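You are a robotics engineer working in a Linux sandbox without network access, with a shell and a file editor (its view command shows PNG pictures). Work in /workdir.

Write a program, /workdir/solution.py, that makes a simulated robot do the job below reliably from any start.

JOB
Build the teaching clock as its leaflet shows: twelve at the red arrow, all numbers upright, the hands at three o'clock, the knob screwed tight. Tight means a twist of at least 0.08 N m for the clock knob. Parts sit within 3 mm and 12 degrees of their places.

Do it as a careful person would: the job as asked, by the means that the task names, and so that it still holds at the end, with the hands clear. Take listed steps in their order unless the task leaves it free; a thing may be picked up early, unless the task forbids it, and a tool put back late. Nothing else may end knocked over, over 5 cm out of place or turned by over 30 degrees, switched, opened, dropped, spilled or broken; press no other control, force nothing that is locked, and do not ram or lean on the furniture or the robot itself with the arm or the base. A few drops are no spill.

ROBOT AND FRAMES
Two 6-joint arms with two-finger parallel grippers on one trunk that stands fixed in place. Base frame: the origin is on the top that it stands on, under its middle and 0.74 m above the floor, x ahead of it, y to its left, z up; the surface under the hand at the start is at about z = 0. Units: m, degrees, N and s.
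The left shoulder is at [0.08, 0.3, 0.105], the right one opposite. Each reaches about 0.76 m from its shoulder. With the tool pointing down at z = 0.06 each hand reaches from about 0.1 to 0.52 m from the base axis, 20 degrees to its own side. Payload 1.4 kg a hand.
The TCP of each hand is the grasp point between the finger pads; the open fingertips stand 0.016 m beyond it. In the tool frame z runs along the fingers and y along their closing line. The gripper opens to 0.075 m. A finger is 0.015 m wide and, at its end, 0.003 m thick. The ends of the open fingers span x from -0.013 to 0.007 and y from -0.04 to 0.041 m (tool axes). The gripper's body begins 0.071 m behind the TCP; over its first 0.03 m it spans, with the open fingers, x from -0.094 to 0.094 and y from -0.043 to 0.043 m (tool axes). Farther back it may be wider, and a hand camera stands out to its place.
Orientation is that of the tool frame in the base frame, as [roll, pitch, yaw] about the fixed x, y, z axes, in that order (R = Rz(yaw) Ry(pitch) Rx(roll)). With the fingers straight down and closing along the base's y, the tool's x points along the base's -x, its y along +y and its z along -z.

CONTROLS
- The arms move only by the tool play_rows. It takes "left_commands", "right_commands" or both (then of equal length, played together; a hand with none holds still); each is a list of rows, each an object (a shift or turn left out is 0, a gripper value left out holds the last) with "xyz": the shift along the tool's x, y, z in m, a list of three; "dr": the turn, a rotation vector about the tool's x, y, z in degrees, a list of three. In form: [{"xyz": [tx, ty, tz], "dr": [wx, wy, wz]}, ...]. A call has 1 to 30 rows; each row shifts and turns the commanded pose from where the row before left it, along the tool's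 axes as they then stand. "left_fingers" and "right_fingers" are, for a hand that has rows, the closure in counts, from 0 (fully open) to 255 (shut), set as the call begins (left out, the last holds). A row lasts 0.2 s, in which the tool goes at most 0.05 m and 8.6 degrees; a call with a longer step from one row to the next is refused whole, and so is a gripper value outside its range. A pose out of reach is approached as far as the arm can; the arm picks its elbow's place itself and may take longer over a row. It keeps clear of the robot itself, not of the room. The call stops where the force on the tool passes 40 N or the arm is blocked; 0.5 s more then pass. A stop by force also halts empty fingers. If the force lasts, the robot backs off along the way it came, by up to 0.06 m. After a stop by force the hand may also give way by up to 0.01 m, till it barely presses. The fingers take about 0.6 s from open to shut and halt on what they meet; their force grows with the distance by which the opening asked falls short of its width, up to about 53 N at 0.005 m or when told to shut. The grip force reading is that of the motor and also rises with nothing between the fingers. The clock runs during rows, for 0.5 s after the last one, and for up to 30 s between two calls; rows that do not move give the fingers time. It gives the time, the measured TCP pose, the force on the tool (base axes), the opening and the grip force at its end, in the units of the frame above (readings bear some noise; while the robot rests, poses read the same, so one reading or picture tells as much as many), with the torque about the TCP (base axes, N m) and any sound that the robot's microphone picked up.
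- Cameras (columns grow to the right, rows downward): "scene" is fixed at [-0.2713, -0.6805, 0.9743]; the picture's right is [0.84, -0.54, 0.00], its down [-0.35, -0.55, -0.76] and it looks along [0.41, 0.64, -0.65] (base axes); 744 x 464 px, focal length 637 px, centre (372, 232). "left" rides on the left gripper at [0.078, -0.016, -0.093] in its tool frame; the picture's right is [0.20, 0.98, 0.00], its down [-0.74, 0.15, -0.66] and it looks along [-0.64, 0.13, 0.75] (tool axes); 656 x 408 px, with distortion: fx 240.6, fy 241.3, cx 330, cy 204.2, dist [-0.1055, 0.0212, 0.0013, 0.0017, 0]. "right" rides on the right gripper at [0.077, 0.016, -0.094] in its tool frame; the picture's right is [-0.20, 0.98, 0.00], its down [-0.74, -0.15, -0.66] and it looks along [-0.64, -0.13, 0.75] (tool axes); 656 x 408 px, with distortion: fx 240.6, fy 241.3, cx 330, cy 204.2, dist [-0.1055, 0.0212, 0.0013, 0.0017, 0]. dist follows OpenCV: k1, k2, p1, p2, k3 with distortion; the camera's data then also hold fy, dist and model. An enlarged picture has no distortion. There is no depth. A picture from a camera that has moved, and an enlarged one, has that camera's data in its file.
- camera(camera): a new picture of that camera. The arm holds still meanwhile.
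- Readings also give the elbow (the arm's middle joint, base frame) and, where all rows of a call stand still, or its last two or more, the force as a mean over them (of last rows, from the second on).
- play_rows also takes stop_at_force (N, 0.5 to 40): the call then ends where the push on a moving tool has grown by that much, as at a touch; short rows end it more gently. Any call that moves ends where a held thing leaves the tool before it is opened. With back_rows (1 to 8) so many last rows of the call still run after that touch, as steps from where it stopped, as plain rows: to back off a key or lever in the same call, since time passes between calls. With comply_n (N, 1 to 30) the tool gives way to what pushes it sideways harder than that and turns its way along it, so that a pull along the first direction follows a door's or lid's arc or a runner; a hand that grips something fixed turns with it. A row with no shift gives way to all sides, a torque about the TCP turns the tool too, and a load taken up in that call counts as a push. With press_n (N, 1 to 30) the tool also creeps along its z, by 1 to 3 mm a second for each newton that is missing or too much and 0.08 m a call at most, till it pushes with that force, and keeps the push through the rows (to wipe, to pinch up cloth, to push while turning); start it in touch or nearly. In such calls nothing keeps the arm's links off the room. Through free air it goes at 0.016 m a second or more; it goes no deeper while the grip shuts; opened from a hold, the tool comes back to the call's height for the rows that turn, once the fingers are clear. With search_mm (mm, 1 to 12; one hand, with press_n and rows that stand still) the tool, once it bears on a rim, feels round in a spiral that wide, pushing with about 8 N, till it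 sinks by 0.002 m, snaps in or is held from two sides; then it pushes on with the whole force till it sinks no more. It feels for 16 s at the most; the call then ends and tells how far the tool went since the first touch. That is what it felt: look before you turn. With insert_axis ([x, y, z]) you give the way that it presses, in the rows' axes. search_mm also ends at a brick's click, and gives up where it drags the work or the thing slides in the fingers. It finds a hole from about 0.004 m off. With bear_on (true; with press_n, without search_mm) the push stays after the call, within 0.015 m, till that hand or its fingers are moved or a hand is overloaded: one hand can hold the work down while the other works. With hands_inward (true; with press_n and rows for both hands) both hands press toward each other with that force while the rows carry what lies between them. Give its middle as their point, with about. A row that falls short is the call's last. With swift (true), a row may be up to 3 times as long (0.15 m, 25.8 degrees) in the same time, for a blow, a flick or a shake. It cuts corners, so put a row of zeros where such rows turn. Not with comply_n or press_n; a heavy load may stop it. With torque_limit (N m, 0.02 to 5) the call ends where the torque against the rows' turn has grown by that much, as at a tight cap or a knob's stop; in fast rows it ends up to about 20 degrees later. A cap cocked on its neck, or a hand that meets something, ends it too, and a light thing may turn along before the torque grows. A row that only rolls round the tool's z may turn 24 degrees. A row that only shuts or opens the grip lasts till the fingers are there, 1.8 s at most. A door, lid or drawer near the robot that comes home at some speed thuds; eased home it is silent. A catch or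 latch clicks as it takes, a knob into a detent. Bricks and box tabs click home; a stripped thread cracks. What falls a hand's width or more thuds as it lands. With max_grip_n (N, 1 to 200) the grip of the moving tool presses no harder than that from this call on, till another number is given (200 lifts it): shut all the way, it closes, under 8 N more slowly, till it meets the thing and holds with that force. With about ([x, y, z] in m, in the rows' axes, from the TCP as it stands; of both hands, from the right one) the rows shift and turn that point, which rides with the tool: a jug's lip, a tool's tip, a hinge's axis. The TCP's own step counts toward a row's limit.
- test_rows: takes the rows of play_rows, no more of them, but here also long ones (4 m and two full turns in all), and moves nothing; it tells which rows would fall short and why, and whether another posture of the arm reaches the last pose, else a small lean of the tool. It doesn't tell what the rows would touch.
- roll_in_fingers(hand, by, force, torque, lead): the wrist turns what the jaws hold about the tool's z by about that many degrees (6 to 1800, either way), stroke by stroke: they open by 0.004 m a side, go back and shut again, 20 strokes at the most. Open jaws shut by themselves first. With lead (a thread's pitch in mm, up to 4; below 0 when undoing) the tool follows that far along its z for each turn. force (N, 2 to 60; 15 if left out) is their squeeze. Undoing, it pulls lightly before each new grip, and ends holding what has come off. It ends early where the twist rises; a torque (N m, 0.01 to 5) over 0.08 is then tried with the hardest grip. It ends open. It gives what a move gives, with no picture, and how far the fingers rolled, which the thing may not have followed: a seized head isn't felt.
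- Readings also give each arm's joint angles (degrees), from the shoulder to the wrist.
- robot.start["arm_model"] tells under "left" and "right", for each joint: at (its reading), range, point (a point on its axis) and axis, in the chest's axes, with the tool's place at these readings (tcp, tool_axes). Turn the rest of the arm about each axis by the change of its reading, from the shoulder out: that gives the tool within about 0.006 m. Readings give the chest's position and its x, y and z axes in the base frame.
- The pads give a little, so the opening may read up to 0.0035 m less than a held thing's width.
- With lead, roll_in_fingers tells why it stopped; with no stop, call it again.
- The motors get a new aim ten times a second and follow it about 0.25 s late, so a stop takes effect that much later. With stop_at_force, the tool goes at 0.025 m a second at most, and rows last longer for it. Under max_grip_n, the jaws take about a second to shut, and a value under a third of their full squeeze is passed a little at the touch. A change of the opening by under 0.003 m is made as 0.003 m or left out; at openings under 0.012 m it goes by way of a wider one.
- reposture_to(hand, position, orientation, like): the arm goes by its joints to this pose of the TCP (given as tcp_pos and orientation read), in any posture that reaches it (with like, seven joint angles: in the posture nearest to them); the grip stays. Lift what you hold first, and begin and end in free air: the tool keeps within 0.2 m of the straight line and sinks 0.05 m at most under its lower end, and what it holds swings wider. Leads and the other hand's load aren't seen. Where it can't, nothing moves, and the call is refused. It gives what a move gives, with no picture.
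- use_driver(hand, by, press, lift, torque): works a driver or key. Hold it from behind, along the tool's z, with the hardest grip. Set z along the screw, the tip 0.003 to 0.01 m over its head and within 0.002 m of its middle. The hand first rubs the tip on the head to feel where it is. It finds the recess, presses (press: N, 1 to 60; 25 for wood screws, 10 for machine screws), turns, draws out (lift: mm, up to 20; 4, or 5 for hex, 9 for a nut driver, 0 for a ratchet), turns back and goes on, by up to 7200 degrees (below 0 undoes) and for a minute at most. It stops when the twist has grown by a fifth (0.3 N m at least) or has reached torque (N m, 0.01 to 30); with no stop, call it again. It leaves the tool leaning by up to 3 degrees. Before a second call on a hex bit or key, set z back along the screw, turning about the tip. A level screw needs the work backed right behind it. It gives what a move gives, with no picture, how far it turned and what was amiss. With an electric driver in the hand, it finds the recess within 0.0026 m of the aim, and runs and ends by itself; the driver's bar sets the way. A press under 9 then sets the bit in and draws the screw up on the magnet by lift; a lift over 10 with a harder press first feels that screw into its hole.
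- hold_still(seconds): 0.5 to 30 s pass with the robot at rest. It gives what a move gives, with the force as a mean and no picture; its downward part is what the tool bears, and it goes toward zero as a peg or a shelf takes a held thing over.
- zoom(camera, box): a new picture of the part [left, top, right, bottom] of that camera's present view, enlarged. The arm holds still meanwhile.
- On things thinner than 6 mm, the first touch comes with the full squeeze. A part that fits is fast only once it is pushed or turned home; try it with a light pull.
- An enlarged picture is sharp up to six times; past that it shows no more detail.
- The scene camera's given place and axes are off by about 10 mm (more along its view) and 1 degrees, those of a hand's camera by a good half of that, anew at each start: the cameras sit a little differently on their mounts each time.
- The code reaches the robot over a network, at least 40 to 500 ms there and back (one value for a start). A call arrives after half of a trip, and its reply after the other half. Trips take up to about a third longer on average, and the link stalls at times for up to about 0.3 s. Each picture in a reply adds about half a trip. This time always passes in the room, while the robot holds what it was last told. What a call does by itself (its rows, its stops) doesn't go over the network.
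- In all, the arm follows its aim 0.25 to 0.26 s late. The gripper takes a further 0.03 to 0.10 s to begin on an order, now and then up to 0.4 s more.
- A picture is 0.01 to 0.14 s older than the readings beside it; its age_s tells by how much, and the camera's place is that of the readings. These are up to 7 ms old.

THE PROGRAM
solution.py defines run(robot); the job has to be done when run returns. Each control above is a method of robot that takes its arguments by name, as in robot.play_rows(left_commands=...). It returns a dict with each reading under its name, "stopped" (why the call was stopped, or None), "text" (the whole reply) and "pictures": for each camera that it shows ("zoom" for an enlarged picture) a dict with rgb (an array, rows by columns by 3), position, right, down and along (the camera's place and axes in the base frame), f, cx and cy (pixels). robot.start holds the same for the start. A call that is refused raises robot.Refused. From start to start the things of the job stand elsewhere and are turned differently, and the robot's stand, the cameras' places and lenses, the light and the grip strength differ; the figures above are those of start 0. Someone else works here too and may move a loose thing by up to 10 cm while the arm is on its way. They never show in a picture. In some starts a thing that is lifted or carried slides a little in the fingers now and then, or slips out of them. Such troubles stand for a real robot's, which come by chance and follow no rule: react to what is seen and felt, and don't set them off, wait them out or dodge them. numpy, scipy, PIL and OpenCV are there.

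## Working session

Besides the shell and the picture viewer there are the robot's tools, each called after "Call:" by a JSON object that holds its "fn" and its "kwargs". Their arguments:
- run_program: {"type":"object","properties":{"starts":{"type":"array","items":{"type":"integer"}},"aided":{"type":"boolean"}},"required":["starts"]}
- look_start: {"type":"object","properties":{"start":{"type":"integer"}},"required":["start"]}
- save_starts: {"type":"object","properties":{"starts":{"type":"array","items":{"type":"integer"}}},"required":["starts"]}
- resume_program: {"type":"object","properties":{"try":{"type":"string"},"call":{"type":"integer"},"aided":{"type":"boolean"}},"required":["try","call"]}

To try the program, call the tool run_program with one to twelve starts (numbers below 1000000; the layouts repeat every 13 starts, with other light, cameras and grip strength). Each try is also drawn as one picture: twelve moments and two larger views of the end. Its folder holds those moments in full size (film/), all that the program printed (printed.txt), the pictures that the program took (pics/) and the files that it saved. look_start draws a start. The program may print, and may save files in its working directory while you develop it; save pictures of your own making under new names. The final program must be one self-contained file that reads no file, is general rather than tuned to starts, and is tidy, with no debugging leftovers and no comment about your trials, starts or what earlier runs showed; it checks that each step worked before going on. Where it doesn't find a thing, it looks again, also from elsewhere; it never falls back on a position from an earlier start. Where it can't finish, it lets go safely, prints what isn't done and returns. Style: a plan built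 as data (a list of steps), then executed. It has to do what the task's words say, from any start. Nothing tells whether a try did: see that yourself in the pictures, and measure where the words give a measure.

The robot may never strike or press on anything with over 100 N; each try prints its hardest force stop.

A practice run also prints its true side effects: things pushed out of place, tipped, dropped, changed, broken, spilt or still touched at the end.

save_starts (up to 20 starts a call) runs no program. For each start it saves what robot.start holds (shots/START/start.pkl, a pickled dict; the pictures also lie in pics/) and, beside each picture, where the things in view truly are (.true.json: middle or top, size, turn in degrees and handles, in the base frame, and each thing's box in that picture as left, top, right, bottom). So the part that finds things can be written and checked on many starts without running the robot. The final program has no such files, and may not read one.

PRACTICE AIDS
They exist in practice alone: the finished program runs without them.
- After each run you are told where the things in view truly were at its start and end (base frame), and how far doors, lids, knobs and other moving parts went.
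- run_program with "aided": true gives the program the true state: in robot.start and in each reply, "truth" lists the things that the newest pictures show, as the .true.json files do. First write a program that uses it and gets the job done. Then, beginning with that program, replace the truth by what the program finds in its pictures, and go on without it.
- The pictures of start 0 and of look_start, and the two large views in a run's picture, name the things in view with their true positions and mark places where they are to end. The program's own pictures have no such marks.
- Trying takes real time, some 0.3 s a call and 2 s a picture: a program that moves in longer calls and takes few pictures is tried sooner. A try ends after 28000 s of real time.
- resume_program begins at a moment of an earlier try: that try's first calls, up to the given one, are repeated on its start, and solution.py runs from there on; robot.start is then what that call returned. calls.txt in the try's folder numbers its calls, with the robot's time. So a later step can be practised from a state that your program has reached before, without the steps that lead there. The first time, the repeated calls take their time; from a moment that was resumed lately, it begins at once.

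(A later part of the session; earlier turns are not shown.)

```bash
cd /workdir; cat src/55_finding.py src/60_hand.py
```

```text
# ---------------------------------------------------------------------------
# Finding the board and the parts without knowing where they are
# ---------------------------------------------------------------------------

TABLE_GREY = 110


def white_balance(view):
    """Gains that make the table's colour, the commonest dull one ahead of the robot, a middle grey."""
    colours, seen = from_above(view, MAP, 0)
    colours = colours[seen & (norm(MAP - (0.25, 0)) < 0.36)]
    if len(colours) < 150:
        return np.ones(3)
    colours = colours[colours.sum(1) > 0.7 * np.median(colours.sum(1))]
    tints, middle, grey = tint(colours), np.zeros(2), TABLE_GREY * np.ones(3)
    for width in (0.2, 0.12, 0.08, 0.05, 0.03, 0.02):
        near = norm(tints - middle) < width
        if near.sum() < 40:
            break
        middle, grey = np.median(tints[near], 0), np.median(colours[near], 0)
    return TABLE_GREY / grey


def from_above(view, grid, z):
    """The picture laid out on a level grid, and where it is seen at all."""
    local = apply(inv(view.pose), lift(grid, z))
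    uv = view.pixels(local)
    return view.read(uv), view.visible(uv) & (local[..., 2] > 0.03)


def spot_board(view):
    """Likely poses of the board: a ring of wood round a pale dial, with a red arrow on it."""
    cell = 0.005
    grid = np.stack(np.meshgrid(np.arange(-0.1, 0.85, cell), np.arange(-0.7, 0.8, cell), indexing="ij"), -1)
    colours, seen = from_above(view, grid, BOARD_TOP)
    plain = is_plain(colours)
    pale = plain & (colours.mean(-1) > 1.15 * TABLE_GREY)
    radius = cell * norm(np.stack(np.mgrid[-30:31, -30:31], -1))
    score = 0
    for sign, inner, outer in ((~plain, 0.074, 0.119), (pale, 0.015, 0.062), (plain, 0.132, 0.15)):
        ring = np.float32((radius > inner) & (radius < outer))
        score = score + cv2.filter2D(np.float32(seen * (2.0 * sign - 1)), -1, ring / ring.sum())
    wood = cv2.filter2D(np.float32(seen & is_wood(colours)), -1, np.float32(abs(radius - 0.095) < 0.025))
    score[wood < 100] = 0
    if score.max() < 1.0:
        return []
    centre = grid.reshape(-1, 2)[score.argmax()]
    angles = np.arange(120) * 3 * RAD
    colours, seen = from_above(view, centre + heading(angles)[:, None] * np.linspace(0.043, 0.06, 8)[:, None], DIAL_TOP)
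    red = ndimage.gaussian_filter1d((likeness(tint(colours), "red") * seen).mean(1), 2, mode="wrap")
    return [flat(*centre, angles[red.argmax()] - np.pi / 2)] if red.max() > 0.1 else []


def paint_mask(view, colour):
    smooth = cv2.GaussianBlur(view.rgb, (0, 0), 0.7)
    if colour != "grey":
        return likeness(tint(smooth), colour) > 0.5
    size = int(0.07 * view.scale(view.ground(view.size / 2, 0)))
    light = smooth.sum(-1)
    small = cv2.resize(light, None, fx=9 / max(size, 9), fy=9 / max(size, 9), interpolation=cv2.INTER_AREA)
    around = cv2.resize(ndimage.median_filter(small, 9), tuple(view.size))
    return is_plain(smooth) & (light > 1.25 * around)


class Blob:
    """A patch of one paint that is about as large as a part."""

    def __init__(self, view, colour, mask, window):
        self.colour, self.mask, self.window = colour, mask, window
        self.corner = np.array([window[1].start, window[0].start])
        self.uv = np.stack([columns, rows], 1) + self.corner
        self.middle = view.ground(self.uv.mean(0), 0.012)
        self.scale = view.scale(self.middle)
        slant = -unit(self.middle - view.pose[:3, 3]) @ view.pose[:3, 2]
        self.area = len(rows) / self.scale ** 2 * abs(slant)
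        self.length = np.ptp(self.uv, axis=0).max() / self.scale
        rim = ndimage.binary_dilation(np.pad(mask, 2), iterations=2)
        self.whole = view.visible(np.argwhere(rim)[:, ::-1] + self.corner - 2.0).mean() > 0.995


def find_blobs(view, colours):
    blobs = []
    for colour in colours:
        labels, _ = ndimage.label(paint_mask(view, colour) & (view.hidden == 0))
        for index, window in enumerate(ndimage.find_objects(labels)):
            mask = labels[window] == index + 1
            if mask.sum() < 12:
                continue
            blob = Blob(view, colour, ndimage.binary_fill_holes(mask), window)
            least, most, longest = (2e-4, 9e-4, 0.045) if colour == "grey" else (2.5e-4, 3.5e-3, 0.12)
            if least < blob.area < most and blob.length < longest and norm(blob.middle) < 1.1 and blob.scale > 0:
                blobs.append(blob)
    return blobs


def resting_poses(shape):
    """Ways a part can lie on the table, upright first, with its middle over the origin."""
    turns = [np.eye(3), turn(1, np.pi)]
    if shape in BLOCKS:
        normals = edge_normals(shape.outlines[0])
        for normal in normals[::1 if len(normals) < 8 else 4 if shape.is_round else 12]:
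            turns.append(turn(1, np.pi / 2) @ turn(2, -np.arctan2(normal[1], normal[0])))
    return [frame(R, -R @ shape.middle * (1, 1, 0) - (0, 0, (shape.corners @ R[2]).min())) for R in turns]


def match_blob(view, blob, shape, rest):
    """Scores and poses of the shape, lying in that way, turned to cover the blob."""
    size = 72
    zoom = size / (2.3 * shape.radius * blob.scale + 0.6 * blob.length * blob.scale)
    centre = blob.uv.mean(0)
    grid = centre + (np.stack(np.mgrid[:size, :size][::-1], -1) - size / 2) / zoom
    body = view.read(grid - blob.corner + 1, np.pad(np.float32(blob.mask), 1))
    light = view.read(grid, cv2.GaussianBlur(brightness(view.rgb), (0, 0), max(0.4 / zoom, 0.3)))
    core = cv2.erode(np.uint8(body > 0.5), np.ones((5, 5), np.uint8)) > 0
    plain = 1 - shape.paint(view.read(grid))
    ink = core * np.clip(plain * np.sign(shape.ink * (light - np.median(light[body > 0.5]))), 0, 1)
    ink = cv2.GaussianBlur(np.float32(ink), (0, 0), 1.0)

    def drawn(T):
        def cells(points):
            return np.int32(16 * ((view.project(apply(T, points)) - centre) * zoom + size / 2))

        solid_part, marks = np.zeros((2, size, size), np.uint8)
        for piece in shape.pieces:
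            cv2.fillConvexPoly(solid_part, cv2.convexHull(cells(piece)), 1, shift=4)
        if shape.numeral and apply(inv(T), view.pose[:3, 3])[2] > shape.height + 0.03:
            cv2.fillPoly(marks, [cells(lift(stroke, shape.height)) for stroke in shape.numeral], 1, shift=4)
        return solid_part, marks

    height = apply(rest, shape.middle)[2]
    found = []
    for yaw in np.arange(0, 360, 8) * RAD:
        at = view.ground(centre, height)
        T = flat(*at[:2], yaw) @ rest
        moments = cv2.moments(drawn(T)[0])
        off = (np.array([moments["m10"], moments["m01"]]) / max(moments["m00"], 1) - size / 2) / zoom
        T = shifted(T, *(view.ground(centre - off, height) - at))
        solid_part, marks = drawn(T)
        score = np.minimum(solid_part, body).sum() / np.maximum(solid_part, body).sum()
        if marks.any():
            marks = cv2.GaussianBlur(np.float32(marks), (0, 0), 1.0)
            score += 0.5 * cv2.matchTemplate(ink, marks[3:-3, 3:-3], cv2.TM_CCORR_NORMED).max() - 0.4
        else:
            score -= min(6 * ink.sum() / body.sum(), 0.4) * (shape in BLOCKS)
        found.append((score, T))
    return found


def on_table(view, T, play=0.004):
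    """A prior for a part that lies on the table near T, given in the base frame."""
    tolerance = np.array([0.02, 0.02, play, 0.7 * RAD, 0.7 * RAD, 0.5])

    def prior(seen):
        now = view.pose @ seen
        return np.concatenate([now[:3, 3] - T[:3, 3], rotvec(now[:3, :3] @ T[:3, :3].T)]) / tolerance
    return prior


def track(view, shape, T, reach, play=0.004):
    """Fits a part that is expected on the table at T."""
    reaches = [r for r in (0.012, 0.008, 0.004, 0.002, 0.001, 0.0007) if r <= reach]
    return fit_pose(view, shape.model, inv(view.pose) @ T, reaches, on_table(view, T, play), 12)


def best_turn(view, shape, fit):
    """Of the turns in which a block's outline looks the same, the one that its number agrees with."""
    T = view.pose @ fit.pose
    turned = [track(view, shape, T @ flat(0, 0, 2 * np.pi * k / shape.symmetry), 0.002) for k in range(1, shape.symmetry)]
    return max([fit] + [other for other in turned if other], key=lambda found: found.support)


def upper_part(shape, level):
    """The model of a part that shows only above that level."""
    def model(eye, reach):
        every = shape.model(eye, reach)
        for edges in every:
            keep = edges.points[:, 2] >= level
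            edges.points, edges.outward, edges.along = edges.points[keep], edges.outward[keep], edges.along[keep]
        return every
    return model


def edge_scores(view, model, T, shifts):
    """How well the model's edges lie on edges of the picture, at T moved by each of the shifts."""
    every = model(inv(T)[:3, 3], 0.001)
    points, along = (np.vstack([getattr(edges, name)[::2] for edges in every]) for name in ("points", "along"))
    weight = np.concatenate([np.full(len(edges.points[::2]), edges.weight) for edges in every])
    local = apply(T, points)
    x, y = unit(view.pixels(local + 1e-4 * along @ T[:3, :3].T) - view.pixels(local)).T
    slopes = view.read(view.pixels(local + shifts[:, None]), view.slopes(0.0004 * view.f / T[2, 3]))
    across = slopes[..., 0] * (y * y - x * x) - slopes[..., 1] * 2 * x * y
    return np.tanh(np.sqrt(np.maximum(across, 0)) / 0.7) @ weight


def track_held(view, shape, tool, held, sunk=0.0, fresh=False):
    """Fits a part between the pads of the tool: it may have slid along them or swung about their line."""
    pads = frame(held[:3, :3] @ turn(2, np.arctan2(-held[1, 0], held[1, 1])))
    model = upper_part(shape, sunk)
    spins = shape is not KNOB and (shape.is_round or shape not in BLOCKS)

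    def fitted(start, shift, swing, spin):
        tolerance = np.array([shift, min(shift, 0.001), shift, 0.7 * RAD, swing * RAD, spin * RAD])

        def prior(T):
            return step_of(inv(pads) @ inv(tool) @ T @ inv(start) @ pads) / tolerance
        return fit_pose(view, model, tool @ start, [0.002, 0.001, 0.0007][shift < 0.001:], prior, 12)

    kept = fitted(held, 0.002, 1, 5) if fresh else fitted(held, 0.0002, 0.2, 0.3)
    if kept and kept.support > (0.85 if shape in POINTERS else 0.75):
        return kept
    steps = np.stack(np.meshgrid(np.arange(-10, 11), 0, np.arange(-10, 17)), -1).reshape(-1, 3) * 1e-3
    angles = np.arange(-30, 31, 3) * RAD
    starts = [frame(turn(1, angle)) @ held for angle in angles]
    if spins:
        starts += [held @ flat(0, 0, angle) for angle in angles]
    scores = np.array([edge_scores(view, model, tool @ start, steps @ tool[:3, :3].T) for start in starts])
    scores *= 1 - 0.25 * (np.resize(abs(angles), len(starts))[:, None] / (30 * RAD) + norm(steps) / 0.03)
    start, step = np.unravel_index(scores.argmax(), scores.shape)
    slid = fitted(shifted(starts[start], *steps[step]), 0.002, 3, 3)
    if slid and slid.support > max(0.6, kept.support + (0.07 if shape in POINTERS else 0.15) if kept else 0):
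        return slid
    return kept if kept and kept.support > 0.5 else None


def recognise(view, blob, shapes):
    """Which of the shapes the blob is, and its fit; None if none of them agrees with the picture."""
    if blob.colour == "grey":
        fit = track(view, KNOB, flat(*view.ground(blob.uv.mean(0), KNOB.height)[:2]), 0.004)
        return (fit.support + 1, KNOB, fit) if fit and fit.support > 0.6 and KNOB in shapes else None
    best = None
    for upright in (True, False):
        guesses = []
        for shape in shapes:
            rests = resting_poses(shape)
            for rest in rests[:1] if upright else rests[1:]:
                found = match_blob(view, blob, shape, rest)
                scores = np.array([score for score, _ in found])
                peaks = np.flatnonzero(scores >= ndimage.maximum_filter1d(scores, 5, mode="wrap"))
                guesses += [(scores[k], shape, found[k][1]) for k in peaks]
        for score, shape, T in sorted(guesses, key=lambda guess: -guess[0])[:4]:
            fit = track(view, shape, T, 0.004)
            if fit and score > 0.5 and fit.support > 0.6:
                merit = fit.support + score - (0 if upright else 0.15)
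                if not best or merit > best[0]:
                    best = merit, shape, fit
        if best and best[0] > 1.65:
            break
    return best


# ---------------------------------------------------------------------------
# One arm with its gripper and camera
# ---------------------------------------------------------------------------

ROW_SHIFT, ROW_TURN, MAX_ROWS = 0.04, 7.5 * RAD, 30
JOINT_MARGIN = 3 * RAD
MIN_BEND = 30 * RAD
TRAIL_GAIN = 0.2  # the share of the arm's trailing that the next move makes up for


class Trouble(Exception):
    """A step did not go as planned."""


def usable(q):
    return (joint_margin(q) > JOINT_MARGIN) & (q[..., 2] > MIN_BEND)


def between(a, b, count):
    return a + (b - a) * np.linspace(0, 1, count + 1)[:, None]


def joint_path(corners, pitch=RAD):
    legs = [between(a, b, int(abs(b - a).max() / pitch) + 1)[1:] for a, b in zip(corners, corners[1:])]
    return np.vstack([corners[0]] + legs)


def straight(start, end, count=24):
    """Poses along the straight line between two poses."""
    share = np.linspace(0, 1, count + 1)[:, None]
    turned = Rotation.from_rotvec(share * rotvec(end[:3, :3] @ start[:3, :3].T)).as_matrix()
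    return frame(turned @ start[:3, :3], between(start[:3, 3], end[:3, 3], count))


def rows_through(poses, pace):
    """Rows that lead along the poses, each at most pace times the longest allowed."""
    steps = step_of(inv(poses[:-1]) @ poses[1:])
    effort = np.maximum(norm(steps[:, :3]) / ROW_SHIFT, norm(steps[:, 3:]) / ROW_TURN) / pace
    spent = np.concatenate([[0], np.cumsum(effort + 1e-9)])
    marks = np.interp(np.linspace(0, spent[-1], int(spent[-1]) + 2), spent, np.arange(len(poses)))
    index = np.minimum(marks.astype(int), len(steps) - 1)
    stops = poses[index] @ nudge(steps[index] * (marks - index)[:, None])
    return [{"xyz": step[:3].tolist(), "dr": (step[3:] / RAD).tolist()}
            for step in step_of(inv(stops[:-1]) @ stops[1:])]


class Camera:
    """Takes enlarged pictures of given places and keeps their colours true."""

    def __init__(self, robot, name, calibration):
        self.robot, self.name, self.calibration = robot, name, calibration
        self.lens = robot.start["pictures"][name]
        self.balance = white_balance(View(self.lens))
        self.calibrated = False

    def raw_pixels(self, local):
        x = local[..., :2] / np.maximum(local[..., 2:], 0.01)
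        k1, k2 = self.lens.get("dist", (0, 0))[:2]
        r2 = np.minimum((x ** 2).sum(-1, keepdims=True), 4)
        return self.lens["f"] * x * (1 + k1 * r2 + k2 * r2 ** 2) + (self.lens["cx"], self.lens["cy"])

    def in_sight(self, local, border=0.0):
        size = np.array(self.lens["rgb"].shape[1::-1])
        return (abs(self.raw_pixels(local) / size - 0.5) < 0.5 - border).all(-1) & (local[..., 2] > 0.03)

    def snap(self, points=None):
        size = np.array(self.lens["rgb"].shape[1::-1])
        middle, share = size / 2, 1.0
        if points is not None:
            uv = np.clip(self.raw_pixels(apply(inv(self.eye), points)), 0, size)
            middle, share = (uv.min(0) + uv.max(0)) / 2, np.clip((np.ptp(uv, axis=0) / size).max(), 1 / 6, 1)
        half = share * size / 2
        middle = np.clip(middle, half, size - half)
        reply = self.robot.zoom(camera=self.name, box=[int(round(v)) for v in (*(middle - half), *(middle + half))])
        view = View(reply["pictures"]["zoom"], self.balance)
        view.camera = self
        self.place(view)
        return view


class SceneCamera(Camera):
    def __init__(self, robot, calibration):
        super().__init__(robot, "scene", calibration)
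        self.given = View(self.lens).given
        self.grip = np.eye(4)

    @property
    def doubt(self):
        """By what angle its rays may be off."""
        return 0.005 if self.calibrated else 0.018

    @property
    def eye(self):
        return self.given @ nudge(self.calibration.errors("scene"))

    def anchor_pose(self, view, state=None):
        return self.given @ nudge(self.calibration.errors("scene", state))

    def place(self, view):
        view.pose = self.eye


class Hand(Camera):
    def __init__(self, robot, side, calibration):
        super().__init__(robot, side, calibration)
        self.read(robot.start)
        self.aim = self.reading
        self.mount = inv(self.reading) @ View(self.lens).given
        self.grip = inv(self.mount)
        self.fingers_known = False
        self.load = None

    def read(self, reply):
        self.reply = reply
        angles = Rotation.from_euler("xyz", reply[f"{self.name}_orientation"], degrees=True)
        self.reading = frame(angles.as_matrix(), reply[f"{self.name}_tcp_pos"])
        self.q = inverse(self.name, self.reading)
        if np.isnan(self.q).any():
            self.q = np.delete(reply[f"{self.name}_joint angles"], 2) * RAD
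        self.opening = reply[f"{self.name}_grip_width"]
        self.force = np.array(reply[f"{self.name}_ft_force"])

    def real(self, q):
        return true_tool(self.name, q, self.calibration.errors(self.name))

    def solve(self, T):
        return readings_for(self.name, T, self.calibration.errors(self.name))

    @property
    def pose(self):
        return self.real(self.q)

    @property
    def doubt(self):
        return 0.015 if self.calibrated else 0.08

    @property
    def eye(self):
        return self.pose @ inv(self.grip)

    def anchor_pose(self, view, state=None):
        return true_tool(self.name, view.q, self.calibration.errors(self.name, state))

    def place(self, view):
        if not hasattr(view, "q"):
            q = inverse(self.name, view.given @ inv(self.mount))
            view.q = self.q = self.q if np.isnan(q).any() else q
            view.opening = self.opening
        view.pose = self.real(view.q) @ inv(self.grip)

    def body(self, q, opening=None):
        """Balls of the arm's links, and of the gripper, at readings q."""
        errors = self.calibration.errors(self.name)
        frames = [foot_error(self.name, errors) @ T for T in links(self.name, bent(q, errors))]
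        arm = np.concatenate([placed(T, local) for T, local in zip(frames, LINK_BALLS)], -2)
        tool = frames[-1] @ nudge(errors[15:])
        return arm, placed(tool, hand_balls(self.opening if opening is None else opening)), tool

    def play(self, rows, opening=None, **options):
        """Plays the rows and tells why they were stopped, if they were."""
        if opening is not None:
            options[f"{self.name}_fingers"] = int(round(255 * (1 - np.clip(opening / FULL_OPENING, 0, 1))))
        for first in range(0, len(rows), MAX_ROWS):
            part = rows[first:first + MAX_ROWS]
            self.read(self.robot.play_rows(**{f"{self.name}_commands": part}, **options))
            if self.reply["stopped"]:
                self.aim = self.reading
                return self.reply["stopped"]
            for row in part:
                self.aim = self.aim @ nudge(np.concatenate([row["xyz"], np.multiply(row["dr"], RAD)]))
        self.aim = self.aim @ nudge(TRAIL_GAIN * step_of(inv(self.aim) @ self.reading))
        return None

    def wait(self, count, **options):
        return self.play([{"xyz": [0, 0, 0], "dr": [0, 0, 0]}] * count, **options)

    def follow(self, corners, pace=1.0, **options):
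        """Goes by joint lines through the corners, in free air."""
        poses = forward(self.name, joint_path(corners))
        poses[0] = self.aim
        return self.play(rows_through(poses, pace), **options)

    def glide(self, poses, pace, **options):
        """Moves in straight lines through these true poses."""
        marks = [self.aim]
        for T in poses:
            q = self.solve(T)
            marks.append(forward(self.name, q) if joint_margin(q) > 0 else self.reading @ inv(self.pose) @ T)
        rows = [row for a, b in zip(marks, marks[1:]) for row in rows_through(straight(a, b), pace)]
        return self.play(rows, **options)

    def approach(self, T, pace=0.4, **options):
        return self.glide([T], pace, **options)

    def rise(self, height, **options):
        return self.approach(shifted(self.pose, dz=height), **options)

    def reach(self, T, tolerance=0.001, tries=3, **options):
        """Approaches T until the readings show the tool there."""
        for _ in range(tries):
            if self.approach(T, **options):
                raise Trouble(f"the {self.name} arm was stopped: {self.reply['stopped']}")
            miss = step_of(inv(self.pose) @ T)
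            if norm(miss[:3]) < tolerance and norm(miss[3:]) < 15 * tolerance:
                return
```

```bash
cd /workdir; cat src/65_planner.py src/70_grips.py src/80_job.py
```

```text
# ---------------------------------------------------------------------------
# Paths that touch nothing
# ---------------------------------------------------------------------------

SAFE = np.array([0.03, 0.02, 0.03])  # to the room, to the robot itself, to things on the table
JOINT_COST = np.array([1.5, 1.3, 1.0, 0.6, 0.6, 0.5])


def load_balls(shape):
    """Balls that fill a part, in its own frame."""
    radius = min(shape.height / 2, 0.006)
    rim = shape.rim[::5] - (radius - shape.rounding) * shape.normals[::5]
    return lift(np.vstack([lift(rim, z) for z in {radius, shape.height - radius}]), radius + 0.001)


class Space:
    """The free space of one arm, as things stand."""

    def __init__(self, hand, other, room, solids, opening=None, load=None):
        self.hand, self.room, self.solids, self.opening = hand, room, solids, opening
        self.load = np.zeros((0, 4)) if load is None else load
        self.fixed = np.vstack([MAST_BALLS[:12], foot_balls(other.name)])
        self.other = np.vstack(other.body(other.q)[:2])

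    def gaps(self, q, ignore_other=False):
        """Least distances to the room, to the robot itself and to the table with its things."""
        valid = np.isfinite(q).all(-1)
        arm, grip, tool = self.hand.body(np.nan_to_num(q), self.opening)
        grip = np.concatenate([grip, placed(tool, self.load)], -2)
        every = np.concatenate([arm[..., 1:, :], grip], -2)
        foot = foot_balls(self.hand.name)
        own = np.concatenate([np.broadcast_to(foot, arm.shape[:-2] + foot.shape), arm[..., :9, :]], -2)
        robot = self.fixed if ignore_other else np.vstack([self.fixed, self.other])
        to_robot = np.minimum(gaps(every, robot).min(-1), gaps(grip, own).min(-1) + 0.008)
        to_low = every[..., 2] - every[..., 3]
        low = to_low < 0.11
        to_low[low] = np.minimum(to_low[low], solid_gaps(every[low], self.solids))
        found = np.stack([self.room.gaps(every).min(-1), to_robot, to_low.min(-1)], -1)
        return np.where(valid[..., None], found, -1.0)

    def is_free(self, q, share=1.0):
        return usable(q) & (self.gaps(q) > share * SAFE).all(-1)

    def waypoints(self, q):
        """Postures above this one and drawn in toward the arm's foot."""
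        hand = self.hand
        T = hand.real(q)
        inward = unit(lift((mount_of(hand.name) - T[:3, 3])[:2], 0))
        moves = [(0, 0.03), (0, 0.06), (0.03, 0.04), (0.08, 0.06), (0.15, 0.08), (0.08, 0.0), (-0.06, 0.05)]
        near = hand.solve(np.array([shifted(T, *(back * inward + (0, 0, up))) for back, up in moves]))
        raised = q + RAD * np.array([(0, -10, 0, 0, 0, 0), (0, -15, 0, 15, 0, 0), (0, -30, 15, 5, 0, 0)])
        drawn = np.array([(q[0], shoulder * RAD, elbow * RAD, 80 * RAD, np.pi / 2, q[5])
                          for shoulder, elbow in ((-15, 105), (5, 75))])
        return np.vstack([near, raised, drawn])

    def path(self, start, goal, random):
        """Corners of a free joint path, or None. Near its ends it may be as tight as they are."""
        ends = np.array([start, goal])
        end_gaps = self.gaps(ends) - 0.002
        end_points = forward(self.hand.name, ends)[:, :3, 3]

        def clear(q, share):
            away = norm(forward(self.hand.name, q)[:, None, :3, 3] - end_points)
            allowed = end_gaps + np.maximum(away - 0.01, 0)[..., None] * (0.05, 0.05, 0.25)
            return (self.gaps(q) >= np.minimum(allowed.min(1), share * SAFE)).all(-1)

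        extra = np.vstack([self.waypoints(start), self.waypoints(goal)])
        for share, count in ((1.0, 0), (1.0, 60), (0.5, 200)):
            nodes = np.vstack([extra, travel_postures(random, count, ends)])
            nodes = nodes[usable(nodes)]
            nodes = np.vstack([ends, nodes[clear(nodes, share)]])
            cost = (abs(nodes[:, None] - nodes) * JOINT_COST).max(-1) + 0.15
            checked = set()
            for _ in range(150):
                before = dijkstra(cost, indices=1, return_predecessors=True)[1]
                if before[0] < 0:
                    break
                route = [0]
                while route[-1] != 1:
                    route.append(before[route[-1]])
                for a, b in zip(route, route[1:]):
                    if (a, b) not in checked and not clear(joint_path(nodes[[a, b]], 2 * RAD), share).all():
                        cost[a, b] = cost[b, a] = np.inf
                        break
                    checked.add((a, b))
                else:
                    return nodes[route]
        return None


def travel_postures(random, count, ends):
    """Random postures with the hand high and pointing more or less down."""
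    low, high = ends.min(0), ends.max(0)
    q = random.uniform((low[0] - 0.5, -0.6, 0.8, 0.6, 1.2, low[5] - 0.5),
                       (high[0] + 0.5, 0.9, 2.3, 1.5, 1.95, high[5] + 0.5), (count, 6))
    return q[abs(q[:, 1:4].sum(1) - 2.8) < 0.7]


# ---------------------------------------------------------------------------
# Ways to hold a part
# ---------------------------------------------------------------------------

PAD = np.array([-0.003, 0.0, 0.011])
TIP_CORNERS = np.array([(0.0032, 0, FINGER_END), (-0.0083, 0, FINGER_END), (-0.0285, 0, -0.01)])
LEANS = RAD * np.array([0, 10, -10, 20, -20, 28, 35, 42])
HOVER = 0.035
GRIP_PLAY, RELEASE_PLAY = 0.016, 0.007


class Grip:
    """A pose of the tool in a part's frame, the width that it closes on, and how much it is disliked."""

    def __init__(self, pose, width, cost):
        self.pose, self.width, self.cost = pose, width, cost


def closing_lines(shape):
    """Where on the part the fingers can close, along which direction, and at what cost."""
    outline = shape.outlines[0]
    if shape is KNOB or shape.is_round:
        return [((0, 0), angle * RAD, 0.0) for angle in range(0, 180, 15)]
    if shape not in BLOCKS:
        return [((0, 0), angle * RAD, abs(angle) / 40) for angle in (-15, -8, 0, 8, 15)]
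    if len(outline) > 8:
        return [((0, 0), np.pi / 2, 0.0), ((0, 0), 0.0, 0.8)]
    return [((0, 0), np.arctan2(y, x), 0.0) for x, y in edge_normals(outline)[:len(outline) // 2]]


def grip_at(point, yaw, lean, lowest, pad=PAD):
    """The tool's pose with its pads over point and the fingers' ends at the height lowest."""
    T = tool_pose((0, 0, 0), yaw, lean)
    return shifted(T, *(point - apply(T, pad)[:2]), lowest - apply(T, TIP_CORNERS)[:, 2].min())


def grips_of(shape):
    lowest = 0.012 if shape in BLOCKS else 0.0045 if shape is KNOB else 0.0025
    pad = PAD * (0, 1, 1) if shape is KNOB else PAD
    return [Grip(grip_at(np.array(point), angle + side, lean, lowest, pad), np.ptp(shape.outlines[0] @ heading(angle)),
                 cost + (lean / (22 * RAD)) ** 2 + 100 * (shape is KNOB and lean != 0))
            for point, angle, cost in closing_lines(shape) for side in (np.pi / 2, -np.pi / 2) for lean in LEANS]


def posture_cost(space, poses):
    """How awkward it is to work at each of these tool poses from above; infinite where it can't be done."""
    q = space.hand.solve(poses)
    above = space.hand.solve(flat(0, 0, 0, HOVER) @ poses)
    cost = np.full(len(poses), np.inf)
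    good = usable(q) & usable(above) & (abs(q - above).max(-1) < 0.7)
    if good.any():
        q, above = q[good], above[good]
        gap = np.minimum(space.gaps(q, ignore_other=True), space.gaps(above, ignore_other=True))
        least, ample = np.array([0.006, 0.004, 0.0005]), np.array([0.04, 0.025, 0.005])
        tight = np.clip((ample - gap) / (ample - least), 0, None)
        cramped = np.clip(1 - np.minimum(joint_margin(q), joint_margin(above)) / (12 * RAD), 0, 1)
        stretched = np.clip((55 * RAD - above[:, 2]) / (25 * RAD), 0, 1)
        cost[good] = np.where((tight < 1).all(-1), tight ** 2 @ (4, 3, 2) + cramped + stretched, np.inf)
    return cost


# ---------------------------------------------------------------------------
# The work place: what is known of it, and looking
# ---------------------------------------------------------------------------

def cube(centre, half):
    return centre + prism(box(half, half), -half / 2, half / 2)


class Workshop:
    def __init__(self, robot):
        self.robot = robot
        self.random = np.random.default_rng(0)
        self.calibration = Calibration()
        self.hands = [Hand(robot, side, self.calibration) for side in SIDES]
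        self.scene = SceneCamera(robot, self.calibration)
        self.room = Room()
        self.loose = {}
        self.seated = []
        self.board_known = False
        self.caution = 0.03

    @property
    def board(self):
        return self.calibration.board

    def other(self, hand):
        return self.hands[hand is self.hands[0]]

    def places(self):
        return {**self.loose, **{shape: self.board @ shape.seat for shape in self.seated}}

    def space(self, hand, opening=None, without=None, carrying=True):
        solids = board_solids(self.board) if self.board_known else []
        solids += [standing_solid(apply(T, piece)) for shape, T in self.places().items() if shape is not without
                   for piece in shape.pieces]
        if self.caution:
            solids.append(solid(np.array([(0, 0, 0.04 + self.caution)]), np.array([(0, 0, 1)])))
        load = placed(hand.load[1], load_balls(hand.load[0])) if hand.load and carrying else None
        return Space(hand, self.other(hand), self.room, solids, opening, load)

    def travel(self, hand, q, opening=None):
        widest = max(hand.opening, opening or 0)
        corners = self.space(hand, widest).path(hand.q, q, self.random)
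        if corners is None:
            raise Trouble(f"no free way for the {hand.name} arm")
        stopped = hand.follow(corners, opening=opening)
        if stopped:
            raise Trouble(f"the {hand.name} arm was stopped: {stopped}")

    def park(self, hand):
        """Folds the arm up, turned away from the other one if there is room."""
        turrets = RAD * np.array([-60, -45, -75, -30, -15, 0, -90, 15, 30, 45])
        q = np.array([(turret, -12 * RAD, 105 * RAD, 75 * RAD, np.pi / 2, 0) for turret in turrets])
        gap = np.minimum(self.space(hand).gaps(q)[:, :2], 0.07).min(1)
        best = q[np.argmax(gap - 0.001 * np.arange(len(q)))]
        if abs(hand.q - best).max() > 5 * RAD:
            self.travel(hand, best)

    def snap(self, camera, points=None):
        """A picture, with everything that the robot and its loads cover marked as hidden."""
        view = camera.snap(points)
        view.hide_balls(MAST_BALLS)
        for hand in self.hands:
            arm, grip, tool = hand.body(hand.q)
            view.hide_balls(np.vstack([arm, foot_balls(hand.name)]))
            if hand is camera:
                for piece in finger_pieces(hand.opening):
                    view.hide(apply(tool, piece))
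                view.hide_balls(grip[:len(HAND_BALLS) - 4])
            else:
                view.hide_balls(grip)
        view.hidden = cv2.dilate(view.hidden, np.ones((5, 5), np.uint8))
        return view

    def without(self, view, shapes):
        """The view with these parts, where they are thought to be, marked as hidden too."""
        masked = copy.copy(view)
        masked.hidden = view.hidden.copy()
        places = self.places()
        places.update({hand.load[0]: hand.pose @ hand.load[1] for hand in self.hands if hand.load})
        for shape in shapes:
            for piece in shape.pieces if shape in places else []:
                masked.hide(apply(places[shape], piece + 0.001 * unit(piece - piece.mean(0))))
        return masked

    def fit_board(self, view, guess, reach):
        reaches = [r for r in (0.025, 0.015, 0.01, 0.006, 0.004, 0.002, 0.001, 0.0007) if r <= reach]
        empty = [number for number, shape in enumerate(BLOCKS, 1) if shape not in self.seated]
        T = inv(view.pose) @ guess
        prior = near_pose(T, 0.01 + reach, 2 * RAD + 2 * reach)
        fit = fit_pose(self.without(view, SHAPES), board_model(empty), T, reaches, prior)
        return fit if fit and fit.support > 0.55 and fit.count > 40 else None

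    def see_board(self, view):
        """Locates the board in the view and learns from it; gives its fit, or None."""
        fit = self.fit_board(view, self.board, 0.004) if self.board_known else None
        if not fit:
            guesses = spot_board(view) + [self.board] * self.board_known
            fits = [self.fit_board(view, guess, 0.025) for guess in guesses]
            fits = [self.fit_board(view, view.pose @ rough.pose @ flat(0, 0, hours * np.pi / 6), 0.002)
                    for rough in fits if rough for hours in range(12)]
            fit = max(filter(None, fits), key=lambda found: found.support, default=None)
        if fit:
            camera = view.camera
            if not self.board_known:
                self.calibration.restart_board(view.pose @ fit.pose)
            if not self.calibration.take(lambda state: camera.anchor_pose(view, state), fit, camera.grip):
                return None
            self.board_known = True
            camera.place(view)
        return fit

    def viewpoints(self, hand, points, distance, count=12000):
        """Free postures from which the hand's camera sees the points, the best first."""
        middle = points.mean(0)
        offset = middle - mount_of(hand.name)
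        turret = -SIDES[hand.name] * np.arctan2(offset[1], offset[0])
        q = self.random.uniform((turret - 0.8, -0.6, 0.6, 0.0, 0.8, -1.9), (turret + 0.8, 1.3, 2.5, 1.47, 2.35, 1.9),
                                (count, 6))
        tool = hand.real(q)
        eye = tool @ inv(hand.grip)
        local = np.einsum("nij,pj->npi", inv(eye), lift(points, 1.0))[..., :3]
        ray = middle - eye[:, :3, 3]
        centre = local.mean(1)
        cost = 3 * abs(np.log(norm(ray) / distance)) + 6 * (1 + unit(ray)[:, 2]) \
            + 4 * np.maximum(centre[:, 1] / norm(centre) + 0.2, 0) + 3 * (1 - hand.in_sight(local, 0.03).mean(1))
        fit = usable(q) & hand.in_sight(centre, 0.1) & (tool[:, 2, 2] < -0.5) & (tool[:, 2, 3] > 0.07)
        order = np.flatnonzero(fit)[np.argsort(cost[fit])][:250]
        order = order[self.space(hand, FULL_OPENING).is_free(q[order], 1.3)] if len(order) else order
        return q[order], cost[order]

    def learn_fingers(self, hand, views):
        fits = [find_fingers(view, inv(hand.mount), view.opening) for view in views]
        fits = [fit for fit in fits if fit and fit.support > 0.8]
        if fits:
            hand.grip = nudge(np.median([step_of(fit.pose) for fit in fits], 0))
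        return bool(fits)

    def calibrate(self, hand):
        """Finds the fingers in the hand's picture, then looks at the board from several sides."""
        visited = []
        for distance in (0.3, 0.25, 0.2, 0.17, 0.15, 0.2, 0.25, 0.3):
            if len(visited) == 5:
                break
            ring = apply(self.board, lift(ellipse(0.09, 0.09, 8), BOARD_TOP))
            q, cost = self.viewpoints(hand, ring, distance)
            if not len(q):
                continue
            for earlier in visited:
                cost = cost + 2.5 * np.exp(-(norm((q - earlier) * (1, 1, 1, 1.5, 1.5, 0.6)) / 0.7) ** 2)
            self.travel(hand, q[cost.argmin()], FULL_OPENING)
            if not hand.fingers_known:
                close = hand.snap(apply(hand.pose, prism(box(0.03, 0.065), -0.03, 0.03)))
                hand.fingers_known = self.learn_fingers(hand, [close])
            if hand.fingers_known and self.see_board(self.snap(hand, cube(self.board[:3, 3], 0.13))):
                visited.append(hand.q)
        if len(visited) < 2:
            raise Trouble(f"the {hand.name} camera could not be set by the board")

    def see_part(self, view, shape):
        """Locates a loose part in the view, near where it was; tells whether that worked."""
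        others = self.without(view, [s for s in SHAPES if s is not shape and s.colour == shape.colour])
        fit = track(others, shape, self.loose[shape], 0.008)
        fit = fit and best_turn(others, shape, fit)
        if not fit or fit.support < (0.6 if shape is KNOB else 0.8):
            blobs = sorted(find_blobs(view, [shape.colour]), key=lambda b: norm(b.middle - self.loose[shape][:3, 3]))
            found = (recognise(view, blob, [s for s in SHAPES if s.colour == shape.colour]) for blob in blobs[:3])
            fit = next((best[2] for best in found if best and best[1] is shape), None)
        if fit:
            self.loose[shape] = view.pose @ fit.pose
        return bool(fit)

    def see_load(self, view, hand, sunk=0.0, fresh=False):
        """Locates the part between the fingers, whose lowest sunk metres may be hidden."""
        shape, held = hand.load
        fit = track_held(view, shape, hand.grip, held, sunk, fresh)
        if fit:
            hand.load = shape, inv(hand.grip) @ fit.pose
        return fit
```

```bash
cd /workdir; cat src/85_skills.py dev/exp1.py dev/exp4.py dev/rec.py dev/lib.py dev/resume.py dev/dry.py dev/build.py; cat tmp/t.py
```

```text
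# ---------------------------------------------------------------------------
# Handling the parts
# ---------------------------------------------------------------------------

def levelled(T):
    return flat(T[0, 3], T[1, 3], yaw_of(T), T[2, 3])


class Builder(Workshop):
    def take_costs(self, hand, shape, T, grips, play):
        poses = T @ np.array([grip.pose for grip in grips])
        widths = np.round([grip.width for grip in grips], 3)
        cost = np.zeros(len(grips))
        for width in set(widths):
            same = widths == width
            cost[same] = posture_cost(self.space(hand, width + play, shape, carrying=False), poses[same])
        return cost

    def choose_grip(self, shape):
        grips = grips_of(shape)
        best = np.inf, None, None
        for hand in self.hands:
            cost = self.take_costs(hand, shape, self.loose[shape], grips, GRIP_PLAY) + [grip.cost for grip in grips]
            seat = self.take_costs(hand, shape, self.board @ shape.seat, grips, RELEASE_PLAY)
            cost += seat.reshape(-1, len(LEANS)).min(0)[np.arange(len(grips)) % len(LEANS)] if shape is KNOB else seat
            if cost.min() < best[0]:
                best = cost.min(), hand, grips[cost.argmin()]
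        return best

    def sight_part(self, hand, shape, margin):
        before = self.loose[shape]
        if not self.see_part(self.snap(hand, cube(apply(before, shape.middle), shape.radius + margin)), shape):
            del self.loose[shape]
            raise Trouble(f"the {shape.name} is not where it was")
        if shape is KNOB:
            self.loose[shape] = flat(*self.loose[shape][:2, 3], yaw_of(before), self.loose[shape][2, 3])
        change = step_of(inv(before) @ self.loose[shape])
        if norm(change[:2]) > 0.025 or norm(change[3:]) > 20 * RAD:
            raise Trouble(f"the {shape.name} lies otherwise than was thought")
        return levelled(self.loose[shape])

    def pick(self, hand, shape, grip):
        self.park(self.other(hand))
        self.travel(hand, hand.solve(shifted(self.loose[shape] @ grip.pose, dz=HOVER)),
                    min(grip.width + 0.03, FULL_OPENING))
        goal = self.sight_part(hand, shape, 0.025) @ grip.pose
        hand.reach(shifted(goal, dz=shape.height - 0.004), 0.003, opening=grip.width + GRIP_PLAY)
        goal = self.sight_part(hand, shape, 0.01) @ grip.pose
        hand.reach(goal, 0.002, pace=0.2)
        hand.wait(4, opening=0.0)
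        if abs(hand.opening - grip.width + 0.001) > 0.004:
            hand.wait(3, opening=grip.width + GRIP_PLAY)
            hand.rise(HOVER)
            raise Trouble(f"the fingers missed the {shape.name}")
        held = inv(hand.pose) @ self.loose.pop(shape)
        hand.load = shape, shifted(held, dy=-held[1, 3])
        close = self.snap(hand, cube(apply(hand.pose @ held, shape.middle), shape.radius + 0.008))
        self.see_load(close, hand, fresh=True)
        hand.reach(shifted(goal, dz=HOVER), 0.005)

    def sight_seat(self, hand, sunk=0.0):
        """Looks at the held part and the board; gives the part's pose in the board's frame."""
        shape, held = hand.load
        view = self.snap(hand, cube((hand.pose @ held)[:3, 3], 0.065))
        if not self.see_load(view, hand, sunk):
            raise Trouble(f"the {shape.name} is not seen in the fingers")
        fit = self.see_board(view)
        if not fit:
            raise Trouble("the board is not where it was")
        return inv(fit.pose) @ hand.grip @ hand.load[1]

    def carried_to(self, hand, now, aim):
        """The tool's pose that takes the held part from now to aim, both in the board's frame."""
        return self.board @ aim @ inv(now) @ inv(self.board) @ hand.pose

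    def align(self, hand, seat, mouth):
        """Brings the held part to just over the mouth of its seat, by eye; gives the tool's pose there."""
        over, aim = shifted(seat, dz=mouth + 0.027), shifted(seat, dz=mouth + 0.005)
        now = inv(self.board) @ hand.pose @ hand.load[1]
        for attempt in range(6):
            if norm(step_of(inv(aim) @ now)[:2]) > 0.012:
                self.travel(hand, hand.solve(self.carried_to(hand, now, over)))
            elif attempt:
                hand.reach(self.carried_to(hand, now, aim), 0.003, pace=0.2)
            now = self.sight_seat(hand)
            miss = step_of(inv(aim) @ now)
            if norm(miss[:2]) < 0.0025 and abs(miss[2]) < 0.003 and norm(miss[3:]) < 2 * RAD:
                return self.carried_to(hand, now, aim)
        raise Trouble(f"the {hand.load[0].name} does not come over its place")

    def insert(self, hand):
        shape, held = hand.load
        seat = shape.seat
        mouth = (BOARD_TOP if shape in BLOCKS else POST_TOP) - seat[2, 3]
        for _ in range(4):
            goal = self.align(hand, seat, mouth)
            hand.glide([shifted(goal, dz=-0.002), shifted(goal, dz=-mouth - 0.0065)], 0.06, stop_at_force=18)
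            self.calibration.loosen_board(0.002, RAD)
            miss = step_of(inv(seat) @ self.sight_seat(hand, mouth + 0.001 if shape in BLOCKS else 0))
            if norm(miss[:2]) < 0.003 and miss[2] < 0.003 and norm(miss[3:]) < 7 * RAD:
                break
            hand.reach(goal, 0.003, pace=0.15)
        else:
            raise Trouble(f"the {shape.name} does not go into its place")
        hand.wait(3, opening=hand.opening + RELEASE_PLAY)
        hand.load = None
        self.seated.append(shape)
        hand.rise(HOVER)
        view = self.snap(hand, cube((self.board @ seat)[:3, 3], 0.06))
        return self.see_seated(view, shape, self.see_board(view))

    def see_seated(self, view, shape, board):
        """The pose of a part in the frame of its seat, or None if it is not seen near there."""
        T = board.pose @ shape.seat
        model = upper_part(shape, BOARD_TOP - POCKET_FLOOR if shape in BLOCKS else 0)
        others = self.without(view, [s for s in self.seated if s is not shape and s.colour == shape.colour])
        prior = near_pose(T, 0.002, np.array([2, 2, 10]) * RAD)
        fit = fit_pose(others, model, T, [0.002, 0.001, 0.0007], prior, 12)
        return inv(T) @ fit.pose if fit and fit.support > 0.5 else None
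def run(robot):
    global REC
    REC=Recorder(robot)
    try:
        w=Builder(REC)
        w.calibration.restart_board(REC.true_pose('board')); w.board_known=True
        for h in w.hands: w.park(h)
        w.see_board(w.snap(w.scene))
        for h in w.hands:
            w.calibrate(h); w.park(h)
        w.caution=0
        for s in SHAPES:
            if s in REC.truth: w.loose[s]=REC.true_pose(s)
        for s in SHAPES[:-1]:
          for attempt in range(3):
            if s not in w.loose:
                w.snap(w.scene)
                if s not in REC.truth: break
                w.loose[s]=REC.true_pose(s)
            cost,h,g=w.choose_grip(s); say('PART',s.name,cost,h and h.name,g and g.width*1000,g and tilt_of(g.pose)/RAD-180)
            if h is None: break
            try:
                w.pick(h,s,g); r=w.insert(h); say('SEATED',s.name,r is not None and step_of(r)*MM,REC.truth[s]); break
            except Trouble as e:
                say('TROUBLE',e)
                if h.load: raise
        s=KNOB; cost,h,g=w.choose_grip(s); say('PART',s.name,cost,h.name); w.pick(h,s,g)
        turns=np.array([w.board@s.seat@flat(0,0,a)@inv(h.load[1]) for a in np.arange(24)*15*RAD])
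        cost=posture_cost(w.space(h,0.04,carrying=False),turns)+abs(np.nan_to_num(h.solve(turns)[:,5]))
        seat=s.seat@flat(0,0,cost.argmin()*15*RAD)
        goal=w.align(h,seat,POST_TOP-seat[2,3])
        pickle.dump(dict(mean=w.calibration.mean,spread=w.calibration.spread,side=h.name,grips=[x.grip for x in w.hands],mounts=[x.mount for x in w.hands],aims=[x.aim for x in w.hands],bal=[x.balance for x in w.hands],held=h.load[1],goal=goal,seat=seat,n=REC.n,start=robot.start),open('state.pkl','wb'))
    except Exception:
        say(traceback.format_exc()); print(REC.text[-1])
    REC.save()
import pickle
def run(robot):
    cal=Calibration(); h=Hand(robot,'left',cal); rng=np.random.default_rng(1); out=[]
    while len(out)<700:
        far=len(out)>=620; kind=rng.random()
        if far: p=mount_of('left')[:2]+rng.uniform(0.66,0.78)*heading(rng.uniform(-0.5,0.2))
        elif kind<0.7: p=mount_of('left')[:2]+rng.uniform(0.07,0.2)*heading(rng.uniform(-2.0,2.0))
        else: p=rng.uniform(0.06,0.16)*heading(rng.uniform(-0.8,2.0))
        if far:
            az=np.arctan2(*(p-mount_of('left')[:2])[::-1]); T=frame(tool_pose((0,0,0),az,rng.uniform(50,75)*RAD)[:3,:3]@turn(2,rng.choice([-1,1])*rng.uniform(70,110)*RAD)); T=shifted(T,*(lift(p,0.025)-apply(T,(0,0,0.016))))
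        else: T=tool_pose(lift(p,rng.uniform(0.018,0.04)),rng.uniform(-np.pi,np.pi),rng.uniform(-35,42)*RAD)
        q=inverse('left',T); qa=inverse('left',shifted(T,dz=0.08))
        if not(joint_margin(q)>JOINT_MARGIN and (far or joint_margin(qa)>0)): continue
        mid=np.array([q[0],10*RAD,85*RAD,70*RAD,np.pi/2,q[5]])
        path=np.vstack([between(h.q,mid,10),between(mid,q if far else qa,13)[1:]]+([] if far else [between(qa,q,5)[1:]]))
        P=forward('left',path); P[0]=h.reading
        rows=[{'xyz':s[:3].tolist(),'dr':(s[3:]/RAD).tolist()} for s in step_of(inv(P[:-1])@P[1:])]
        try: r=robot.test_rows(left_commands=rows)['text']
        except robot.Refused as e: r='REFUSED '+str(e)
        out.append((q,path,r,far))
    pickle.dump(out,open('tests.pkl','wb'))
# ---- development recorder (not part of the final program)
import pickle, time, traceback, functools
np.set_printoptions(suppress=True, linewidth=220, precision=1)
NAMES={f'number {w} block':BLOCKS[i] for i,w in enumerate('one two three four five six seven eight nine ten eleven twelve'.split())}
NAMES.update({'hour hand':HOUR_HAND,'minute hand':MINUTE_HAND,'clock knob':KNOB,'clock board':'board'})
MM=np.array([1000,1000,1000,1/RAD,1/RAD,1/RAD])
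class Recorder:
    def __init__(s,robot):
        s.robot=robot; s.start=robot.start; s.Refused=robot.Refused; s.log=[]; s.truth={}; s.note(robot.start); s.n=0; s.text=[]; s.cases=[]; s.zooms=0
    def note(s,r):
        for t in r.get('truth') or []: s.truth[NAMES.get(t['name'],t['name'])]=t
    def true_pose(s,k):
        t=s.truth[k]; T=flat(*t['centre'][:2],t['yaw']*RAD)
        return T if k=='board' else T@flat(*-k.middle[:2])
    def __getattr__(s,name):
        f=getattr(s.robot,name)
        def call(**k):
            r=f(**k); s.note(r); s.n+=1; s.zooms+=name=='zoom'
            d=dict(r); d['pictures']={c:{a:(cv2.imencode('.jpg',b,[1,98,cv2.IMWRITE_JPEG_SAMPLING_FACTOR,cv2.IMWRITE_JPEG_SAMPLING_FACTOR_444])[1] if 0 else b.shape) if a=='rgb' else b for a,b in p.items()} for c,p in (r.get('pictures') or {}).items()}
            s.log.append((name,k,d))
            if r.get('stopped'): say('STOPPED',r['stopped'])
            elif name!='zoom' and len(r.get('text',''))>0:
                extra=[l for l in r['text'].split('\n') if l.strip() and not l.startswith(('left_','right_','clock','chest','truth')) and 'joints allow' not in l]
                if extra: say('TEXT',' / '.join(extra)[:300])
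            return r
        return call
    def save(s):
        pickle.dump((s.start,s.log),open('log.pkl','wb')); pickle.dump(s.cases,open('cases.pkl','wb')); open('trace.txt','w').write('\n'.join(s.text)+'\n')
REC=None
def say(*a):
    l=f'[{REC.n}] '+' '.join(str(round(float(x),2)) if isinstance(x,(float,np.floating)) else str(x) for x in a); REC.text.append(l)
    if getattr(REC.robot,'echo',0): print(l)
def spy(cls,name,show):
    f=getattr(cls,name)
    @functools.wraps(f)
    def g(*a,**k):
        r=f(*a,**k)
        try: m=show(r,*a,**k)
        except Exception as e: m=('spy failed',repr(e))
        if m is not None: say(name,*m)
        return r
    setattr(cls,name,g)
spy(Workshop,'see_board',lambda r,w,v:(v.camera.name,None) if not r else (v.camera.name,'sup',r.support,r.count,'surprise',w.calibration.surprise,'board',w.calibration.errors('board')*[1000,1000,1/RAD]))
spy(Workshop,'see_load',lambda r,w,v,h,*a,**k:(None,) if not r else ('sup',r.support,'held',step_of(h.load[1]@frame(turn(1,np.pi)))*MM,'open',h.opening*1000))
spy(Workshop,'see_part',lambda r,w,v,s,*a:(s.name,r,step_of(w.loose[s])*MM if s in w.loose else None,REC.truth.get(s,{}).get('centre'),REC.truth.get(s,{}).get('yaw')))
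spy(Workshop,'learn_fingers',lambda r,w,h,v:(h.name,r,step_of(h.mount@h.grip)*MM))
spy(Builder,'sight_seat',lambda r,w,h,*a:(step_of(inv(h.load[0].seat)@r)*MM,'F',h.force))
spy(Hand,'glide',lambda r,h,P,*a,**k:(h.name,'miss',(h.pose[:3,3]-P[-1][:3,3])*1000,rotvec(h.pose[:3,:3]@P[-1][:3,:3].T)/RAD,'F',h.force))
spy(Hand,'follow',lambda r,h,c,**k:(h.name,len(c),'q',np.round(h.q/RAD),'miss',(h.pose[:3,3]-h.real(c[-1])[:3,3])*1000))

def keep(kind,v,**k):
    REC.cases.append(dict(kind=kind,n=REC.n,zoom=v.zoom,pose=v.pose,hidden=cv2.imencode('.png',v.hidden)[1],balance=v.camera.balance,camera=v.camera.name,**k))
def before(cls,name,do):
    f=getattr(cls,name)
    def g(*a,**k):
        do(*a,**k); return f(*a,**k)
    setattr(cls,name,g)
spy(Camera,'snap',lambda r,*a:setattr(r,'zoom',REC.zooms-1))
before(Workshop,'see_load',lambda w,v,h,sunk=0,fresh=False:keep('load',v,fresh=fresh,shape=h.load[0].name,tool=h.grip,held=h.load[1],sunk=sunk))
before(Workshop,'see_part',lambda w,v,s:keep('part',v,shape=s.name,T=w.loose[s]))
before(Workshop,'see_board',lambda w,v:keep('board',v,T=w.board,seated=[s.name for s in w.seated]))
before(Builder,'see_seated',lambda w,v,s,b:keep('seated',v,shape=s.name,board=b and b.pose))
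import glob,pickle,sys,json,time,os
for f in sorted(glob.glob('/workdir/src/*.py')): exec(compile(open(f).read(),f,'exec'))
sys.path.insert(0,'/workdir/tmp')
from mont import mont
np.set_printoptions(suppress=True,linewidth=200,precision=3)
def rpose(r,h): return frame(Rotation.from_euler('xyz',r[h+'_orientation'],degrees=True).as_matrix(), r[h+'_tcp_pos'])
exec(open('/workdir/dev/dbg.py').read())
exec(open('/workdir/dev/layouts.py').read())
def undist(p,k=1.0):
    if 'dist' not in p: return p
    K=np.array([[p['f'],0,p['cx']-.5],[0,p['fy'],p['cy']-.5],[0,0,1]]); K2=K.copy(); K2[1,1]=K2[0,0]=p['f']*k
    q=dict(p); q['rgb']=cv2.undistort(p['rgb'],K,p['dist'],None,K2); q['f']=p['f']*k; del q['dist']; return q
from scipy.optimize import least_squares
exec(open('/workdir/dev/cases.py').read())
def restore(robot,path):
    global REC
    st=pickle.load(open(path,'rb')); now=robot.start
    REC=Recorder(robot); REC.start=st['start']
    w=Builder(REC); w.calibration.mean=st['mean']; w.calibration.spread=st['spread']; w.board_known=True; w.caution=0
    for h,g,m,a,b in zip(w.hands,st['grips'],st['mounts'],st['aims'],st['bal']):
        h.read(now); h.grip=g; h.mount=m; h.aim=a; h.balance=b; h.fingers_known=True
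    return w,st
# kinematic dry run, pictures are grey
import sys,pickle; src=open('/workdir/solution.py').read(); exec(compile(src,'solution.py','exec'))
exec(open('/workdir/dev/layouts.py').read().replace('NAMES','NM'))
class Dry:
    Refused=RuntimeError; echo=1
    def __init__(s,n):
        s.start=pickle.load(open(f'/workdir/shots/{n}/start.pkl','rb')); s.start['truth']=list(truth_of(n).values()); s.r=dict(s.start); s.r['pictures']={}; s.r['stopped']=None; s.r['text']=''
    def play_rows(s,**k):
        for h in SIDES:
            T=frame(Rotation.from_euler('xyz',s.r[h+'_orientation'],degrees=True).as_matrix(),s.r[h+'_tcp_pos'])
            for row in k.get(h+'_commands',[]):
                assert norm(np.array(row['xyz']))<=0.05 and norm(np.array(row['dr']))<=8.6; T=T@nudge(np.r_[row['xyz'],np.array(row['dr'])*RAD])
            s.r[h+'_tcp_pos']=T[:3,3]; s.r[h+'_orientation']=Rotation.from_matrix(T[:3,:3]).as_euler('xyz',degrees=True)
            if h+'_fingers' in k: s.r[h+'_grip_width']=0.075*(1-k[h+'_fingers']/255)
        return dict(s.r)
import glob,sys
s=''.join(open(f).read() for f in sorted(glob.glob('/workdir/src/*.py')))
for f in sys.argv[1:]: s+='\n\n'+open(f).read()
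compile(s,'solution.py','exec'); open('/workdir/solution.py','w').write(s); print(len(s.splitlines()),'lines')
exec(open('/workdir/dev/dry.py').read())
for n in (3,10,11):
    REC=Recorder(Dry(n)); REC.robot.echo=n==3; w=Builder(REC); w.calibration.restart_board(REC.true_pose('board')); w.board_known=True; t=time.time()
    for h in w.hands: w.park(h)
    for h in w.hands:
        for d in (0.3,0.2,0.15):
            q,c=w.viewpoints(h,apply(w.board,lift(ellipse(0.09,0.09,8),BOARD_TOP)),d); say(len(q),c[:3]); w.travel(h,q[0])
        w.park(h)
    print(time.time()-t); w.caution=0
    for s in SHAPES:
        if s in REC.truth: w.loose[s]=REC.true_pose(s)
    o=[]
    for s in list(w.loose):
        t=time.time(); c,h,g=w.choose_grip(s); o.append(f'{s.name[:8]} {c:.1f} {h and h.name[0]} {time.time()-t:.1f}s'); del w.loose[s]; w.seated.append(s)
    print(n,' | '.join(o))
```

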